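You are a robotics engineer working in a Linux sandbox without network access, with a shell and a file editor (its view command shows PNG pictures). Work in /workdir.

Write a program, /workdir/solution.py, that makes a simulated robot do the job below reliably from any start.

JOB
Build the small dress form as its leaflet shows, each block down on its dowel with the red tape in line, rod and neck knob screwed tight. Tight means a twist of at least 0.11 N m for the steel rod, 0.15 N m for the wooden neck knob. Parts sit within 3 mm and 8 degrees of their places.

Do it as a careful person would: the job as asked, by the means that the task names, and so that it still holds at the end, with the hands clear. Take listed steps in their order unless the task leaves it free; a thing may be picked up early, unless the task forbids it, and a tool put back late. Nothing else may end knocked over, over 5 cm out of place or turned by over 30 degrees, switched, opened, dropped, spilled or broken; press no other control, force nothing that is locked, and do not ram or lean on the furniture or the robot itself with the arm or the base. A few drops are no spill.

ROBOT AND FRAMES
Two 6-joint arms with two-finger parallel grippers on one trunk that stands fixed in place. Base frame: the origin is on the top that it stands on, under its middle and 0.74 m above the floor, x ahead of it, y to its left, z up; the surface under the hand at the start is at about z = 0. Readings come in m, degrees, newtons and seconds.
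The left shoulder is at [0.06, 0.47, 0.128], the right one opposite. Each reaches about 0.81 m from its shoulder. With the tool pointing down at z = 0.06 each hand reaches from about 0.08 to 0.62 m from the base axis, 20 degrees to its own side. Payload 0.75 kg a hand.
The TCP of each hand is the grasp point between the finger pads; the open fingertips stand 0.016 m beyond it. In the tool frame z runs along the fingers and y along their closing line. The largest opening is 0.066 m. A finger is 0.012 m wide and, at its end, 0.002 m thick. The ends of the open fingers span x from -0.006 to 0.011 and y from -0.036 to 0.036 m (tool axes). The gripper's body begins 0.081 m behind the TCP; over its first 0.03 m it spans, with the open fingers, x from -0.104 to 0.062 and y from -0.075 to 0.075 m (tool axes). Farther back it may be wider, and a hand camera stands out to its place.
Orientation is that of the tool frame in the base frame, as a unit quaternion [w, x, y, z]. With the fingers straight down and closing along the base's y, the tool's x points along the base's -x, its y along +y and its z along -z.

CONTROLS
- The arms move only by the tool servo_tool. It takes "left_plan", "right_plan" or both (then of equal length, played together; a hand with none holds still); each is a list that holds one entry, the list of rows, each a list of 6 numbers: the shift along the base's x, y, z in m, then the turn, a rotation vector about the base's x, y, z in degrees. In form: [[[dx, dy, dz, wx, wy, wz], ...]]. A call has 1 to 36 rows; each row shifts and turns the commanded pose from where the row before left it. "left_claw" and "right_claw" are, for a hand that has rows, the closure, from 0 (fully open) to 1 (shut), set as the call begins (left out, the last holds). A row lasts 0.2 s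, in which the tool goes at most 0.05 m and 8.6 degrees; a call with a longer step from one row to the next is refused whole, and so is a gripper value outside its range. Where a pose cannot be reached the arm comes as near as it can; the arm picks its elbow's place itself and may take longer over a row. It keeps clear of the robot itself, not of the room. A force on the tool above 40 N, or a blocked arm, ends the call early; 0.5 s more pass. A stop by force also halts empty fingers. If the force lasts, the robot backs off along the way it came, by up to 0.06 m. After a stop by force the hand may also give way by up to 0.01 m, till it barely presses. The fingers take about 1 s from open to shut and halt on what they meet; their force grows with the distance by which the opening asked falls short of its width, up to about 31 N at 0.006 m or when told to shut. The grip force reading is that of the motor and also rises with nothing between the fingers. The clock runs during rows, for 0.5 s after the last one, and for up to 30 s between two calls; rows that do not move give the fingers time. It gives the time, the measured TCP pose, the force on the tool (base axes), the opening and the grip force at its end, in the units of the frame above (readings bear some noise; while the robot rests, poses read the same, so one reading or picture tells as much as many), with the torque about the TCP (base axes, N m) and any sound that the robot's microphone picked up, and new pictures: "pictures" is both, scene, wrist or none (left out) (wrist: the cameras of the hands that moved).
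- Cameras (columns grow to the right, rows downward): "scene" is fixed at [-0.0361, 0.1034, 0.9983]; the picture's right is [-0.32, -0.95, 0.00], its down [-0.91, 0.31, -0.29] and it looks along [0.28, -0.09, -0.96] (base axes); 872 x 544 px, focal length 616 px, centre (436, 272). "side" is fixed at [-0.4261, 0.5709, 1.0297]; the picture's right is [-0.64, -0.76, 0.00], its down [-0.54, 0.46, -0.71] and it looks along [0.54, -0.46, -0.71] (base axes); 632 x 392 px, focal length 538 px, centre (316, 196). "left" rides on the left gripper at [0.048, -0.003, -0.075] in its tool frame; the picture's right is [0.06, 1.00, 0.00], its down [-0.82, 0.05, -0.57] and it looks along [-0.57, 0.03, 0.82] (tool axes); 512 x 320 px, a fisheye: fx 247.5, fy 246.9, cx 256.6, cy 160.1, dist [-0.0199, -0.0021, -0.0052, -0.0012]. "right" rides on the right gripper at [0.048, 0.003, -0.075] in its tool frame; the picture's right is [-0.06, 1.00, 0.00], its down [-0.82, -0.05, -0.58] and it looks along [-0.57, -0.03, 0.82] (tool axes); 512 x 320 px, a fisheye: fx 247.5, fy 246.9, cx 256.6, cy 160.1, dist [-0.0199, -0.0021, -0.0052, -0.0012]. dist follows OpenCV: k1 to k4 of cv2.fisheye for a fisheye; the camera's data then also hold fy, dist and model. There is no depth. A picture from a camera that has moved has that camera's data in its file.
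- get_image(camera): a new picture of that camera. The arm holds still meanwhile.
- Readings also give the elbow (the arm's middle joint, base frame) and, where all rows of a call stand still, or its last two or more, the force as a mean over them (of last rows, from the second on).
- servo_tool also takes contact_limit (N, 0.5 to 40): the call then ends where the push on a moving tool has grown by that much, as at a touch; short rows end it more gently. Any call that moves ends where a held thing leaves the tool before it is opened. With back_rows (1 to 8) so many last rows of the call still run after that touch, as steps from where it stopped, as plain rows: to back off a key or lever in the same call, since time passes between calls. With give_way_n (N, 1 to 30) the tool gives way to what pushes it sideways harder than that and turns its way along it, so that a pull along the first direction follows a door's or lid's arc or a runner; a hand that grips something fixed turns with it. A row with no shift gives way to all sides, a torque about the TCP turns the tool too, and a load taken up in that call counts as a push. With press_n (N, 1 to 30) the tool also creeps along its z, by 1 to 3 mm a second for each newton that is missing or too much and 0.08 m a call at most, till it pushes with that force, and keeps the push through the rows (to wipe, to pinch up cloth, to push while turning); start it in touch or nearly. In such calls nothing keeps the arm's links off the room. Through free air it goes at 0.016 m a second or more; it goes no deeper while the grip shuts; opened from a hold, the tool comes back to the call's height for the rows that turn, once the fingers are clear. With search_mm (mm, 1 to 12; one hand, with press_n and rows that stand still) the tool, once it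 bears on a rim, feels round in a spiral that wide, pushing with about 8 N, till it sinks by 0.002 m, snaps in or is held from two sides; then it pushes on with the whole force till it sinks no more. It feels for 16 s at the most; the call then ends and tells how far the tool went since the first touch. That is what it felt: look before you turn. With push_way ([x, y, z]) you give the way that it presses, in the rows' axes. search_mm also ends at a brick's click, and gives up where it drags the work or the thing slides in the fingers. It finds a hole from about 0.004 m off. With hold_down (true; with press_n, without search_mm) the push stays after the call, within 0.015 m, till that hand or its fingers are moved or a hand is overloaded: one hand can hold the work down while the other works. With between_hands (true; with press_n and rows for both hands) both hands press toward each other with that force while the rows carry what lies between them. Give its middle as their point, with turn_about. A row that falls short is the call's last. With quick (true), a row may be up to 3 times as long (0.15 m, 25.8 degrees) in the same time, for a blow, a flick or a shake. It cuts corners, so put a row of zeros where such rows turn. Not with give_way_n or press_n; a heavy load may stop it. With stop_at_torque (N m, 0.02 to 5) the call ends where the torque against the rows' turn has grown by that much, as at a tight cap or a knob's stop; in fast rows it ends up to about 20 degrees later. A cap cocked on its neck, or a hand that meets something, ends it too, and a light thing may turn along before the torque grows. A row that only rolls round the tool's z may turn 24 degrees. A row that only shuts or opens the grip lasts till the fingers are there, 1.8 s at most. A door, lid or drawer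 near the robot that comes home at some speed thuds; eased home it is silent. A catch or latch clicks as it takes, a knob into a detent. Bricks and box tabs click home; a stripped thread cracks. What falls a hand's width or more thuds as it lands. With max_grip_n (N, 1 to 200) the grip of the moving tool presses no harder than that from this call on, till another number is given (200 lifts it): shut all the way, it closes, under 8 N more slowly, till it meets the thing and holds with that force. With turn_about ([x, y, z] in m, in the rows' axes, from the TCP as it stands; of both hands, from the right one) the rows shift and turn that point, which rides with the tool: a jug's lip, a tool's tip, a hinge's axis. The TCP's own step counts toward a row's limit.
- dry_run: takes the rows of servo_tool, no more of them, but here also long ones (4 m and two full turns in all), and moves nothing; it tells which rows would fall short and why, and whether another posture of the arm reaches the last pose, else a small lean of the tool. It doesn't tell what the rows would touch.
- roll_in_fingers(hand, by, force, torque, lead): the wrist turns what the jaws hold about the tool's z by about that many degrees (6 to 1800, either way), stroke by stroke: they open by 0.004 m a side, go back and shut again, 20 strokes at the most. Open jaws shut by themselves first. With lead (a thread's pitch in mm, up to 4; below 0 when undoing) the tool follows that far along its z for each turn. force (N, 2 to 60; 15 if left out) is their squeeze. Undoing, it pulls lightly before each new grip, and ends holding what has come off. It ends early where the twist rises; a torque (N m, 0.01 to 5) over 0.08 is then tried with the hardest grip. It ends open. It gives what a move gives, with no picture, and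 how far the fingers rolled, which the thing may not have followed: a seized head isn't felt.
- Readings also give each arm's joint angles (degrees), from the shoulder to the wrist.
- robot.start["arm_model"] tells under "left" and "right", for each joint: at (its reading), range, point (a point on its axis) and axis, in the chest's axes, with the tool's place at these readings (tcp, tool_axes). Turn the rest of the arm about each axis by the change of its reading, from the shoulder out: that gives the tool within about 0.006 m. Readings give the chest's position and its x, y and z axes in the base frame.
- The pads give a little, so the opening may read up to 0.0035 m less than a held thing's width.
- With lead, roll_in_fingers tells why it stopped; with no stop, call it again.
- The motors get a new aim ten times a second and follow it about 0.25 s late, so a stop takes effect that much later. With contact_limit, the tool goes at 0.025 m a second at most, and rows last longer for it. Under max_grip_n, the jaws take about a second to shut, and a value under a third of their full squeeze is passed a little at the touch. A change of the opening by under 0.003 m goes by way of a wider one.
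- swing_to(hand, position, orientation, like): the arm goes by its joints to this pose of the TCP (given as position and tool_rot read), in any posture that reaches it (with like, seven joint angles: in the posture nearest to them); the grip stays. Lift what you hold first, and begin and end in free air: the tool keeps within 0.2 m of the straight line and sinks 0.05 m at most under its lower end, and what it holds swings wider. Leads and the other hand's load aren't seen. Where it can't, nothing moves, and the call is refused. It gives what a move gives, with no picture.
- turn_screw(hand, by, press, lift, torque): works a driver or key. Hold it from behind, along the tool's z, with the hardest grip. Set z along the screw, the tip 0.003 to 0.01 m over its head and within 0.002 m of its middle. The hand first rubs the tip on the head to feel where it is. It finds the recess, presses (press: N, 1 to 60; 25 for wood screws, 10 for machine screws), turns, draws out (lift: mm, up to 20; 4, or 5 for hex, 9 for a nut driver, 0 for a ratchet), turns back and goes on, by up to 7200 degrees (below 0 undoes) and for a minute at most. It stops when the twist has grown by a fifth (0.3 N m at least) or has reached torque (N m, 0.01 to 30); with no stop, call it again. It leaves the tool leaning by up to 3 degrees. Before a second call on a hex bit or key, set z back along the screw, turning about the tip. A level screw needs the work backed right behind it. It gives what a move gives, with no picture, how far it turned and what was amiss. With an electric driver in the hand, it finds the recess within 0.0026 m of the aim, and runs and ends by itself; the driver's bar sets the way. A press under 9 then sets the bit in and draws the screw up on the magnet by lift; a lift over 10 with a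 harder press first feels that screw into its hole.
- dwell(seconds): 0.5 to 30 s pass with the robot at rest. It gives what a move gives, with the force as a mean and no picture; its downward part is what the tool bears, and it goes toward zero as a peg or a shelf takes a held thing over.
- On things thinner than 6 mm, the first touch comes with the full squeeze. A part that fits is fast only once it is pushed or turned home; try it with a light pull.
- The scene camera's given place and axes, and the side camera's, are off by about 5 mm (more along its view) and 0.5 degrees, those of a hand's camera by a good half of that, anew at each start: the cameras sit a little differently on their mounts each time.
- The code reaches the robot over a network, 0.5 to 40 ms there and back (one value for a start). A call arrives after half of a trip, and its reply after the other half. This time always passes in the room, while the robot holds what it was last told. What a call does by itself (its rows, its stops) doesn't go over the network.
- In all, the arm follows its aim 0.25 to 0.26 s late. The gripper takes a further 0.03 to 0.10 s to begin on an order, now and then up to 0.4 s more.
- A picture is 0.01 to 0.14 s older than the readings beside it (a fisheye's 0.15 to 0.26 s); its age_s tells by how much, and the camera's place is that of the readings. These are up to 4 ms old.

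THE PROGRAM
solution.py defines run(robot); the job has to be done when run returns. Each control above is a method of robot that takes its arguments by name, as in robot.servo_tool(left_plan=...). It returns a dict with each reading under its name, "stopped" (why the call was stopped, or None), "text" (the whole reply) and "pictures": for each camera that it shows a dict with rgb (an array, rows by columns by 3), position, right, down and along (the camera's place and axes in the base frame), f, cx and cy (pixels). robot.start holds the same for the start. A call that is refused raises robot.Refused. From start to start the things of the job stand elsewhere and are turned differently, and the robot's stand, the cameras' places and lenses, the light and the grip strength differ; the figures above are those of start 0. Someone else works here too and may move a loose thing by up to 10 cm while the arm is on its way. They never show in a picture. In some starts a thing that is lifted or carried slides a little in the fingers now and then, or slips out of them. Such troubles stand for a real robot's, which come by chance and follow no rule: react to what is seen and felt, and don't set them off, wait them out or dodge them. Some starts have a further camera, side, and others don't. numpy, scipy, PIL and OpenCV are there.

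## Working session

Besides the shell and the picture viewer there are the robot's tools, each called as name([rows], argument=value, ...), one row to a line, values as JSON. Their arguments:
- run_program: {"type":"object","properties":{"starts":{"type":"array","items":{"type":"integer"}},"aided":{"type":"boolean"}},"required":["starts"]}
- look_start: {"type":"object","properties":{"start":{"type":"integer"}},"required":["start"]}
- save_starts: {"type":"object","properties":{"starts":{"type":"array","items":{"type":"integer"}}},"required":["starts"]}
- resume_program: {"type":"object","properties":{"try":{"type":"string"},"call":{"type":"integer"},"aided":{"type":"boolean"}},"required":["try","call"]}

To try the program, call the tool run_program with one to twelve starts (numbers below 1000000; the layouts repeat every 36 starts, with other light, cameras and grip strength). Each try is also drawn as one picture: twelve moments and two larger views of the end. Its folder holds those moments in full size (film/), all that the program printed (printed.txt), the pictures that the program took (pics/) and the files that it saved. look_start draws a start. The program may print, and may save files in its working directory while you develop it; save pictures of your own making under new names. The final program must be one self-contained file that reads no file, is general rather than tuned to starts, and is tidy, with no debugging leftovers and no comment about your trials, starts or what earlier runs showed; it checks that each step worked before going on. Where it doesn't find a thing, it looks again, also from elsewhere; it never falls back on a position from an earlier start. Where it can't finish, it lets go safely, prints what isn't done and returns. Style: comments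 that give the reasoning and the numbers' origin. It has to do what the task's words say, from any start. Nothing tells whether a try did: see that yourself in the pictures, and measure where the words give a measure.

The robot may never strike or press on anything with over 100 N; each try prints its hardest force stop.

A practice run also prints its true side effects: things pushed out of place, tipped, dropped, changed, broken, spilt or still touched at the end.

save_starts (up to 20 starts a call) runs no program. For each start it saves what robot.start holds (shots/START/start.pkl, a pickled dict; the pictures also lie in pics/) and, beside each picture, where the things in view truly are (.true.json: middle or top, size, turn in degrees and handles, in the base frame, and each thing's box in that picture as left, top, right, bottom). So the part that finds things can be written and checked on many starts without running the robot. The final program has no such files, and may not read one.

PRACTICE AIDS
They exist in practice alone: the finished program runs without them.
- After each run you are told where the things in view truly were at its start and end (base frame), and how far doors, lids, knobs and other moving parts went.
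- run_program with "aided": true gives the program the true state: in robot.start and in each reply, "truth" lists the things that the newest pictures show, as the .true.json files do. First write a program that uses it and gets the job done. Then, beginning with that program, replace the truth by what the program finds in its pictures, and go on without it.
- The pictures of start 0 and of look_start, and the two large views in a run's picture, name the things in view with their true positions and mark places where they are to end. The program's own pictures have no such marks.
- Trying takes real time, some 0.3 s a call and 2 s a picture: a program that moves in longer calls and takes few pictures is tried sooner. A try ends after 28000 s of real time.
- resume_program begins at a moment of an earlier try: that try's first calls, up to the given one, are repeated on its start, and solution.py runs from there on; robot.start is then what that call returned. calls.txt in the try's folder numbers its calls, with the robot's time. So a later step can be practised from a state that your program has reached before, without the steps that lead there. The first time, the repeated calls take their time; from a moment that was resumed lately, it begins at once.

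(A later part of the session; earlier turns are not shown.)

```bash
cd /workdir; cat src/h_build.py; cat tools/ph.py; cat solution.py; cat tools/dev.py; cat tools/t_plan.py; cat tools/ed.py
```

```text
# ----------------------------------------------------------------------------------- the job

STROKE = 160  # the wrist's roll to either side


class Build(Bench):
    """The leaflet's steps. Each can be begun again from wherever a failed attempt has left things."""

    def __init__(self, robot):
        super().__init__(robot)
        self.foot, self.rod, *self.stack, self.knob = self.parts
        # The rod's socket sits on the foot's hub, 22 mm up, and is 24 mm high; the rest is stacked.
        heights = np.cumsum([0.022, 0.024] + [part.shape.height for part in self.stack])
        self.seat_heights = dict(zip(self.parts[1:], heights))
        self.rod_top = heights[0] + self.rod.shape.height

    def seat(self, part, yaw=0):
        return shift(*self.foot.pose[:3, 3]) @ shift(z=self.seat_heights[part]) @ turn(Z, yaw)

    def way_down(self, part, yaw=0):
        """From 10 mm over the stud or the rod's tip down to the part's seat."""
        top = self.foot.shape.height if part is self.rod else self.rod_top
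        return shift(z=np.linspace(top + 0.01 - self.seat_heights[part], 0, 7)) @ self.seat(part, yaw)

    def on_axis(self, pose):
        return length(pose[:2, 3] - self.foot.pose[:2, 3]) < 0.008 and lean_of(pose) < 25

    def place_foot(self, foot):
        """The knob has to be turned from straight above, which the arms can only do near their own
        side. The foot is too heavy to lift, so where it stands too far out it is slid by its stud."""
        self.find(self.rod)
        for _ in range(4):
            here = foot.pose[:3, 3]
            sites = here + np.array([(0, 0, 0)] + list(itertools.product(*[np.arange(-0.2, 0.201, 0.008)] * 2, [0])))
            ways = np.linspace(here, sites, 12, axis=1)
            spare = beside(ways + (0, 0, 0.004), self.boards + self.obstacles(foot)) - foot.shape.radius
            free = (spare.min(1) > min(spare[0, 0] - 0.002, 0.005)) & (length(sites) > min(length(here) - 1e-4, 0.16))
            reach = np.array([length((sites - arm.shoulder)[:, :2]) for arm in self.arms])
            rod_side = np.argmin([length(self.rod.pose[:3, 3] - arm.shoulder) for arm in self.arms])
            # The wrist gets 0.455 m out over the knob, and 0.49 m over the rod.
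            cost = (length(sites - here) + 6 * (reach.min(0) - 0.42).clip(0) + 2 * (reach[rod_side] - 0.465).clip(0, 0.04)
                    + 2 * (0.015 - spare[:, -1]).clip(0) + 2 * (0.19 - length(sites)).clip(0))
            best = np.where(free, cost, np.inf).argmin()
            print('  foot', here * 1e3, sites[best] * 1e3, reach[:, best] * 1e3, cost[[0, best]] * 1e3, spare[best].min().round(3))  #DEV
            if reach[:, 0].min() < 0.449 and cost[0] < cost[best] + 0.06:
                return self.review(foot, self.inspect(self.arms[reach[:, 0].argmin()], foot.middle))
            if reach[:, best].min() > 0.449:
                raise Trouble('there is no room to slide the foot into reach')
            strains = fitting_strain(self.arms, foot, shift(*ways[best].T), self.solids(foot), screwed=True)
            arm, grasp, guise = self.easiest(foot, strains)
            foot.pose = guises(foot.shape, shift(*here))[guise]
            self.pick(arm, foot, grasp)
            self.steer(arm, shift(*(sites[best] - here)) @ arm.tool @ arm.hold, pace=0.006)
            self.let_go(arm)
            self.review(foot, self.look(arm.camera, self.scene), doubt=(0.004, 0.004, 0.001))
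        raise Trouble('the foot does not slide into reach')

    def easiest(self, part, strains):
        if np.isinf(strains.min()):
            raise Trouble(f'no hand can get at the {part.name}')
        arm, grasp, guise = np.unravel_index(strains.argmin(), strains.shape)
        return self.arms[arm], grasps(part)[grasp], guise

    def facing(self):
        """The first block may face any way; takes the way that saves the most changes of grasp."""
        yaws, total = np.arange(0, 360, 10), 0
        blocks = [part for part in self.known() if part.shape.is_block]
        for k, block in enumerate(blocks):
            solids = self.solids(*blocks[:k + 1])
            here = handling_strain(self.arms, block, block.pose[None], solids)[0]
            last = np.array([fitting_strain(self.arms, block, self.way_down(block, yaw), solids, False) for yaw in yaws])
            total += np.minimum((here + 2 * last).min((1, 2, 3)), 1 + 2 * last.min((1, 2, 3)))
        return yaws[total.argmin()]

    def align(self, arm, base, hover, helped):
        """Brings the held part to hover over the base, if `helped` under the other hand's eye too."""
        for _ in range(4):
            arm.settle(hover @ inverse(arm.hold), within=0.0015)
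            self.check_grip(arm)
            views = self.look(arm.camera, self.scene)
            for _ in range(2 * helped):
                self.watch(arm.other, hover[:3, 3])
                views += self.look(arm.other.camera)
            self.measure_hold(arm, self.registered(views, base))
            miss = between(arm.tool @ arm.hold, hover)
            if length(miss[:3]) < 0.004 and length(miss[3:5]) < 5:  # so short a move needs no new look
                return arm.settle(hover @ inverse(arm.hold))
        raise Trouble(f'the {arm.held.name} does not come into line with the {base.name}')

    def start_screw(self, part, base):
        arm, path = self.fetch(part, self.way_down(part), screwed=True)
        hover = path[0]
        self.move(arm, hover @ inverse(arm.hold))
        for _ in range(3):
            self.align(arm, base, hover, helped=True)
            self.steer(arm, shift(z=-0.019) @ hover, pace=0.003, start=hover)
            self.tell(arm, 'down')  #DEV
            for to in np.linspace(arm.angles[5], STROKE, 4)[1:]:
                arm.roll(to, pace=12)
                self.tell(arm, 'rolled')  #DEV
            low = arm.tool @ arm.hold
            if self.steer(arm, shift(z=0.01) @ low, pace=0.004) < -0.005:
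                self.steer(arm, low, pace=0.004)
                arm.relax()
                part.pose, arm.held = self.seat(part), None
                self.mounted.append(part)
                arm.grip(opening_for(part))
                return arm
            arm.roll(-STROKE)
        raise Trouble(f'the {part.name} does not take the thread')

    def stroke(self, arm, part, **options):
        arm.roll(-STROKE)
        arm.settle(self.seat(part, yaw_of(arm.tool) + 180) @ grasps(part)[0], within=0.001)
        arm.grip(0)
        try:
            arm.roll(STROKE, **options)
            self.tell(arm, 'stroke', part)  #DEV
        finally:
            arm.relax()
            arm.grip(part.width + 0.014)

    def fit_rod(self, rod):
        arm = self.start_screw(self.rod, self.foot)
        for _ in range(7):
            self.stroke(arm, self.rod)

    def tighten_rod(self, rod):
        socket = Part('rod', 13, [(0, 12.8), (24, 12.8)], 'brass')
        swing = self.seat(self.rod) @ turn(Z, -np.linspace(0, 36, 7))
        tip = self.rod.solids()[1:]
        strains = fitting_strain(self.arms, socket, swing, self.solids(self.rod) + tip, screwed=False)
        arm, grasp, guise = self.easiest(socket, strains)
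        tools = guises(socket.shape, swing)[:, guise] @ grasp
        arm.grip(opening_for(socket))
        self.move(arm, tools[0] @ shift(z=-BACK_OFF))
        for closed in (0, 1):
            arm.line(tools[0])
            arm.settle(tools[0])
            if closed:
                arm.grip(0)
            for a, b in zip(tools, tools[1:]):
                arm.line(b, learn=False, start=a)
                self.tell(arm, f'swing {closed} {between(b, arm.tool) * MM}', self.rod)  #DEV
        arm.relax()
        arm.grip(opening_for(socket))
        arm.line(arm.tool @ shift(z=-BACK_OFF))

    def thread(self, part):
        below = self.parts[self.parts.index(part) - 1]
        keyed = below.shape.top > below.shape.height
        yaw = yaw_of(below.pose) if keyed else self.facing() if part.shape.is_block else 0
        arm, path = self.fetch(part, self.way_down(part, yaw))
        hover, seat = path[0], path[-1]
        self.move(arm, hover @ inverse(arm.hold))
        for attempt in range(3):
            self.align(arm, self.rod, hover, helped=attempt > 0)
            stops = shift(z=[0, -0.02, -0.04]) @ hover
            stops[:, Z, 3] = stops[:, Z, 3].clip(seat[Z, 3])
            if all(self.steer(arm, b, pace=0.004, start=a) < 0.006 for a, b in zip(stops, stops[1:])):
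                break
        else:
            raise Trouble(f'the {part.name} does not go onto the rod')
        near = shift(z=0.014) @ seat
        if near[Z, 3] < stops[-1, Z, 3]:
            self.steer(arm, near, start=stops[-1])
        for twist in (0, 5, -5, 11, -11):
            if self.steer(arm, shift(z=-0.003) @ seat @ turn(Z, twist), pace=0.004) < 0.007:
                break
        self.let_go(arm)
        views = self.registered(self.look(arm.camera, self.scene), below)
        self.review(part, views, doubt=(0.001, 0.001, 0.004))
        print('  seated', part.name, between(seat, part.pose) * MM, self.versus(part, part.pose))  #DEV
        self.snap(part, part.pose, views)  #DEV
        part.pose = self.seat(part, yaw_of(part.pose))
        self.mounted.append(part)

    def fit_knob(self, knob):
        arm = self.start_screw(knob, self.stack[-1])
        for _ in range(12):
            self.stroke(arm, knob)

    def steps(self):
        return ([(self.place_foot, self.foot), (self.fit_rod, self.rod), (self.tighten_rod, self.rod)]
                + [(self.thread, part) for part in self.stack] + [(self.fit_knob, self.knob)])

    def empty_hands(self):
        """Lets go of a part only where it is borne: down on the rod, or standing on the table."""
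        for arm in self.arms:
            part = arm.held
            with contextlib.suppress(Trouble):
                if part and part is not self.foot and arm.opening > 0.003:
                    pose = arm.tool @ arm.hold
                    if part in self.stack and self.on_axis(pose) and pose[Z, 3] < self.rod_top - 0.02:
                        self.steer(arm, self.seat(part, yaw_of(pose)))
                    else:
                        self.put_aside(arm)
            if arm.held:
                self.let_go(arm)
                part.lose()

    def persist(self, step, part):
        """Does a step; after trouble, clears the hands, looks again and begins anew."""
        for attempt in range(2):
            try:
                self.empty_hands()
                self.find(self.foot)
                for mounted in self.mounted:
                    mounted.pose = self.seat(mounted, yaw_of(mounted.pose))
                self.find(part)
                return step(part)
            except (Trouble, self.robot.Refused) as trouble:
                print(f'{part.name}, attempt {attempt + 1}: {trouble}')
        raise Hopeless('six attempts failed')
import sys,pickle,glob; sys.path.insert(0,'/workdir/tools')
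from dev import *
for f in sorted(glob.glob('/workdir/src/*.py')): exec(compile(open(f).read(),f,'exec'))
from mont import montage
np.set_printoptions(suppress=True,linewidth=200,precision=1)
MM=np.array([1e3,1e3,1e3,1,1,1])
FOOT,ROD,RISER,KNOB,NECK='dress form foot','steel rod','turned wooden riser','wooden neck knob','neck piece'
LONG={'foot':FOOT,'rod':ROD,'riser':RISER,'neck knob':KNOB}
def true_pose(part,T):
    t=T.get(LONG.get(part.name,part.name))
    return None if t is None else shift(*t['centre'])@turn(Z,t['yaw'])@shift(z=-t['size'][2]/2)
def screens(arms,cam):
    b=np.vstack([a.balls(laden=False) for a in arms])
    if cam.arm: b=b[length(b[:,:3]-(cam.arm.tool@cam.mount)[:3,3])>b[:,3]+.012]
    return b
def overlay(view,shape,pose,others=(),size=240,margin=1.25,flip=True,extra=()):
    toward = carry(inverse(pose), view.eye[None]) - shape.edges[:, 0]
    facing = (shape.edges[:, 2:] @ toward[..., None])[..., 0] > 0
    e = shape.edges[np.where(shape.drawn, facing.any(1), facing[:, 0] != facing[:, 1])]
    ok=in_sight(view, shape, pose, e[:, 0], others)
    p=view.pixels(carry(pose,e[:,0]));q=np.clip(p[e[:,0,2]<.06],0,view.camera.size);c=(q.max(0)+q.min(0))/2;r=max((q.max(0)-q.min(0)).max()/2*margin,10);s=size/2/r*(-1 if flip and view.camera.arm else 1)
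    M=np.array([[s,0,size/2-s*c[0]],[0,s,size/2-s*c[1]]])
    im=cv2.warpAffine(np.uint8(255*(view.rgb[...,::-1]/255)**.75),M,(size,size),flags=cv2.INTER_CUBIC)
    for x in (p[ok]-c)*s+size/2: cv2.circle(im,tuple(np.int32(x*16).tolist()),10,(255,0,255),-1,cv2.LINE_AA,4)
    for o in extra:
        f=(o.shape.edges[:,2:]@(carry(inverse(o.pose),view.eye[None])-o.shape.edges[:,0])[...,None])[...,0]>0
        e=o.shape.edges[np.where(o.shape.drawn,f.any(1),f[:,0]!=f[:,1])]
        for x in np.clip((view.pixels(carry(o.pose,e[:,0]))-c)*s+size/2,-9,9e3): cv2.circle(im,tuple(np.int32(x*16).tolist()),8,(0,255,0),-1,cv2.LINE_AA,4)
    return im
def old_views(n):
    s0=pickle.load(open(f'/workdir/shots/{n}/start.pkl','rb'))
    class RB: start=s0
    A={h:Arm(RB,h) for h in('left','right')};cams={h:a.camera for h,a in A.items()};cams['scene']=Camera('scene',s0['pictures']['scene'])
    off,mounts,P,jit=pickle.load(open(f'/workdir/runs/006_start{n}/cal.pkl','rb'))
    for h in A: A[h].offsets=off[h]
    for c in cams: cams[c].mount_error=between(cams[c].given_mount,mounts[c])
    L=pickle.load(open(f'/workdir/runs/006_start{n}/log.pkl','rb'))[:73]
    if n==0: L+=[d for d in pickle.load(open('/workdir/runs/005_start0/log.pkl','rb')) if d['cam'] in A]
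    V=[]
    for d,j in zip(L,jit):
        for a in A.values(): a.read(d)
        c=cams[d['cam']];v=View(c,d['pictures'][d['cam']]['rgb'],screens(A.values(),c));v.jitter=j;v.place();v.truth={t['name']:t for t in d.get('truth',[])};V.append(v)
    return A,V
def replay(run,upto=10**6):
    """Views of a logged run, calibrated on its first 25."""
    run=glob.glob('/workdir/runs/'+run)[0];C=load(run)
    class RB: start=unpack(C[0][2])
    B=Bench(RB);cams={a.hand:a.camera for a in B.arms};cams['scene']=B.scene;V=[];T={}
    for n,(name,k,r) in enumerate(C[:upto]):
        T={**T,**{t['name']:t for t in r.get('truth',[])}}
        if 'left_position' in r:
            for a in B.arms: a.read(r)
        if name=='get_image' and k['camera'] in cams:
            c=cams[k['camera']];v=View(c,unpack(r)['pictures'][c.name]['rgb'],screens(B.arms,c));v.n=n;v.truth=T;v.state={a.hand:(a.motors,a.opening) for a in B.arms};V.append(v)
    un=[a.offsets for a in B.arms]+[c.mount_error for c in cams.values()]+[v.jitter for v in V[:25]]
    if os.path.exists(run+'/cal2.pkl'):
        val,B.points=pickle.load(open(run+'/cal2.pkl','rb'))
        for u,x in zip(un,val): u[:]=x
    else: B.points=calibrate(V[:25]);pickle.dump((un,B.points),open(run+'/cal2.pkl','wb'))
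    for v in V:
        v.place();v.corners=None
        for a in B.arms: a.motors,a.opening=v.state[a.hand]
        v.screens=screens(B.arms,v.camera)
    return B,V

def _snap(s,part,pose,views):
    if not hasattr(s.robot,'n'): return
    ims=[overlay(v,part.shape,pose,s.known(part),size=300,margin=1.5,extra=s.known(part)[:2]) for v in views[:5]]
    cv2.imwrite(f'snap{s.robot.n:04d}_{part.name[:6].replace(" ","_")}.jpg',np.hstack(ims))
def _versus(s,part,pose):
    t=getattr(s.robot,'T',{});a,f=t.get(LONG.get(part.name,part.name)),t.get(FOOT)
    if not a or not f or s.parts[0].pose is None: return ''
    d=((pose@shift(z=part.shape.top/2))[:3,3]-s.parts[0].pose[:3,3]-np.subtract(a['centre'],f['centre'])-[0,0,.017])*1e3
    return f"vs truth {d} yaw {wrapped(yaw_of(pose)-a['yaw'])*part.shape.is_block:.0f} tilt {lean_of(pose):.0f}/{a['tilt']}"
def _tell(s,arm,text,part=None):
    r=s.robot.last;part=part or arm.held;o=''
    if 'truth' in s.robot.start and TELL:
        s.robot.get_image(camera=arm.other.hand if abs(arm.other.angles-PARKED).max()>10 else arm.hand);T=s.robot.T;a,f=T[LONG.get(part.name,part.name)],T[FOOT]
        o=f"true {np.subtract(a['centre'],f['centre'])[:2]*1e3} z {a['foot_top_z'][0]} yaw {a['yaw']} tilt {a['tilt']} rod {T[ROD]['yaw']} foot {f['yaw']} {f['tilt']}"
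    print('     ',text,(arm.tool[:3,3]-s.parts[0].pose[:3,3])*1e3,'q6',arm.angles[5].round(),r[arm.hand+'_contact_force'],r[arm.hand+'_moment'],arm.opening,o)
TELL=True
Bench.snap,Bench.versus,Bench.tell=_snap,_versus,_tell
def save(B,tag):
    rb=B.robot
    for x in(B,*B.arms): x.robot=None
    pickle.dump((vars(B),rb.T),open(f'state{rb.n}.pkl','wb'))
    for x in(B,*B.arms): x.robot=rb
    print(f'== {tag} call {rb.n} sim {rb.t:.0f} real {time.time()-rb.t0:.0f} cpu {time.process_time():.0f} rss {__import__("resource").getrusage(0).ru_maxrss>>10}')
def restore(rb,run,n):
    B=Build(rb);d,rb.T=pickle.load(open(glob.glob(f'/workdir/runs/{run}/state{n}.pkl')[0],'rb'));rb.n=n
    for p,q in zip(B.parts,d['parts']): p.pose=q.pose
    B.mounted=[p for p,q in zip(B.parts,d['parts']) if q in d.get('mounted',[])]
    for k in('arms','scene','boards','fixtures','area'): setattr(B,k,d[k])
    for a in B.arms: a.robot=rb
    return B
import os; os.environ['OMP_NUM_THREADS']=os.environ['OPENBLAS_NUM_THREADS']='1'
import sys; sys.path.insert(0,'/workdir/tools')
from ph import *
def run(robot):
    rb=Logged(robot,1800);B=Build(rb)
    try:
        B.get_bearings();save(B,'bearings')
        for f,p in B.steps():
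            B.persist(f,p);save(B,f.__name__+' '+p.name)
    except Exception:
        import traceback;traceback.print_exc(file=sys.stdout)
"""Dev wrapper: watchdog + a log of every call."""
import os,sys,pickle,threading,time,cv2
def watchdog(sec):
    def die():
        print('WATCHDOG');sys.stdout.flush();os._exit(1)
    t=threading.Timer(sec,die);t.daemon=True;t.start()
def notes(r): return [l for l in r['text'].split('\n') if not l.startswith(('t:','left_','right_','chest','left joints','right joints','truth','taken','stops so far'))]
def pack(r):
    r={k:v for k,v in r.items() if k not in('scene','side','left','right')}
    if r.get('pictures'): r['pictures']={c:{**p,'rgb':cv2.imencode('.png',p['rgb'],[cv2.IMWRITE_PNG_COMPRESSION,1])[1]} for c,p in r['pictures'].items()}
    return r
def unpack(r):
    r=dict(r)
    if r.get('pictures'): r['pictures']={c:{**p,'rgb':cv2.imdecode(p['rgb'],1)} for c,p in r['pictures'].items()}
    return r
def load(run):
    out=[]
    with open(run+'/calls.pkl','rb') as f:
        for _ in range(100000):
            try: out.append(pickle.load(f))
            except Exception: break
    return out
class Logged:
    def __init__(s,robot,limit):
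        watchdog(limit); s.real=sys.stdout; sys.stdout=open('out.txt','w',buffering=1)
        s.robot=robot;s.start=robot.start;s.Refused=robot.Refused;s.f=open('calls.pkl','wb');s.n=0;s.last=robot.start;s.T={};s.t0=time.time();s.t=0
        pickle.dump(('start',{},pack(robot.start)),s.f)
    def __getattr__(s,name):
        def call(**k):
            r=getattr(s.robot,name)(**k);s.n+=1;s.last=r if 'left_position' in r else s.last;s.T.update({t['name']:t for t in r.get('truth',[])});s.t=r.get('t',s.t)
            pickle.dump((name,k,pack(r)),s.f);s.f.flush()
            if r['stopped'] or notes(r): print(f'   [{s.n}] {name}:',r['stopped'],notes(r))
            return r
        return call
    def true(s,name):
        for t in s.last.get('truth',[]):
            if t['name']==name: return t
import os; os.environ['OMP_NUM_THREADS']=os.environ['OPENBLAS_NUM_THREADS']='1'
from ph import *
import ph,io,contextlib
from lay import truth
s0=pickle.load(open('/workdir/shots/0/start.pkl','rb'))
class RB: start=last=s0
def send(s,aims,**o):
    s.aim=aims[-1];s.motors=s.angles_for(s.aim);s.rows=getattr(s,'rows',0)+len(aims)
    if s.hand+'_claw' in o: s.opening=(1-o[s.hand+'_claw'])*.066
Arm.send=send;ph.SOFTNESS=0*SOFTNESS;ph.FRICTION_LAG=0*FRICTION_LAG
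class Sim(Build):
    def look(s,*c): return []
    def refit(s,*a,**k): pass
    def measure_hold(s,*a,**k): pass
    def check_grip(s,arm): arm.opening=arm.held.width
    def survey(s,*v): pass
    def registered(s,*v): return []
    def steer(s,arm,pose,*a,**k):
        up=pose[2,3]-(arm.tool@arm.hold)[2,3]
        if up>.009 and arm.held in(s.rod,s.knob): return -up
        return Build.steer(s,arm,pose,*a,**k)
    def pick(s,arm,part,g): s.log+=arm.hand[0].upper();Build.pick(s,arm,part,g)
def make(n,seed=0):
    T=truth(n);B=Sim(RB);B.log='';rg=np.random.default_rng(seed)
    ph.calibrate=lambda v:0;ph.find_leaflet=lambda f:T['dress form leaflet']['centre'][0]-.1;ph.top_view=lambda *a:0
    lf=np.array(T['dress form leaflet']['centre'])
    T.setdefault('block board',dict(centre=lf+[-.235,.25,0],yaw=-90,size=[.24,.24]));T.setdefault('stem board',dict(centre=lf+[-.231,-.219,0],yaw=-90,size=[.16,.2]))
    ph.find_boards=lambda *a:[Solid(shift(*T[k]['centre'][:2],-SINK)@turn(Z,T[k]['yaw']),T[k]['size'][:2]+[.024]) for k in('block board','stem board')]
    ph.find_clothes=lambda *a:[Solid(shift(*(lf[:2]+d)),(.18,.18,.12),.09) for d in([.0,.36],[.03,-.35],[-.15,.62])]
    B.get_bearings()
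    for p in B.parts:
        t=T.get(LONG.get(p.name,p.name))
        if t is None: B.log+=f'({p.name}?)';continue
        tl=t['tilt'];c=[shift(*t['centre'])@turn(Z,d)@turn(X,tl)@turn(Z,t['yaw']-d)@shift(z=-p.shape.top/2) for d in rg.uniform(0,360,60)]
        p.pose=max(c,key=lambda q:round(beside(carry(q,p.shape.edges[:,0]),B.boards+[TABLE]).min(),3))
    return B
if __name__=='__main__':
  for n in map(int,sys.argv[1:]):
    t0=time.time()
    with contextlib.redirect_stdout(io.StringIO()) as f:
      B=make(n%36,n)
      for f,p in B.steps():
        B.log+=' '
        if p.pose is None: p.pose=B.seat(p);continue
        try: f(p)
        except Trouble as e:
            B.log+=f'[{f.__name__} {p.name}: {e}]'
            if p is B.foot: break
            p.pose=B.seat(p,0)
            for a in B.arms: a.held=None;a.motors=PARKED*1.
    print(n,B.log,f'{time.time()-t0:.0f}s',sum(a.rows for a in B.arms),flush=True)
def sub(p,*prs):
    p='/workdir/'+p;s=open(p).read()
    for a,b in zip(prs[::2],prs[1::2]):
        assert a in s,a
        s=s.replace(a,b)
    open(p,'w').write(s)
def span(p,a,b,new):
    p='/workdir/'+p;s=open(p).read();i=s.index(a);j=s.index(b,i) if b else len(s)
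    open(p,'w').write(s[:i]+new+s[j:])
```

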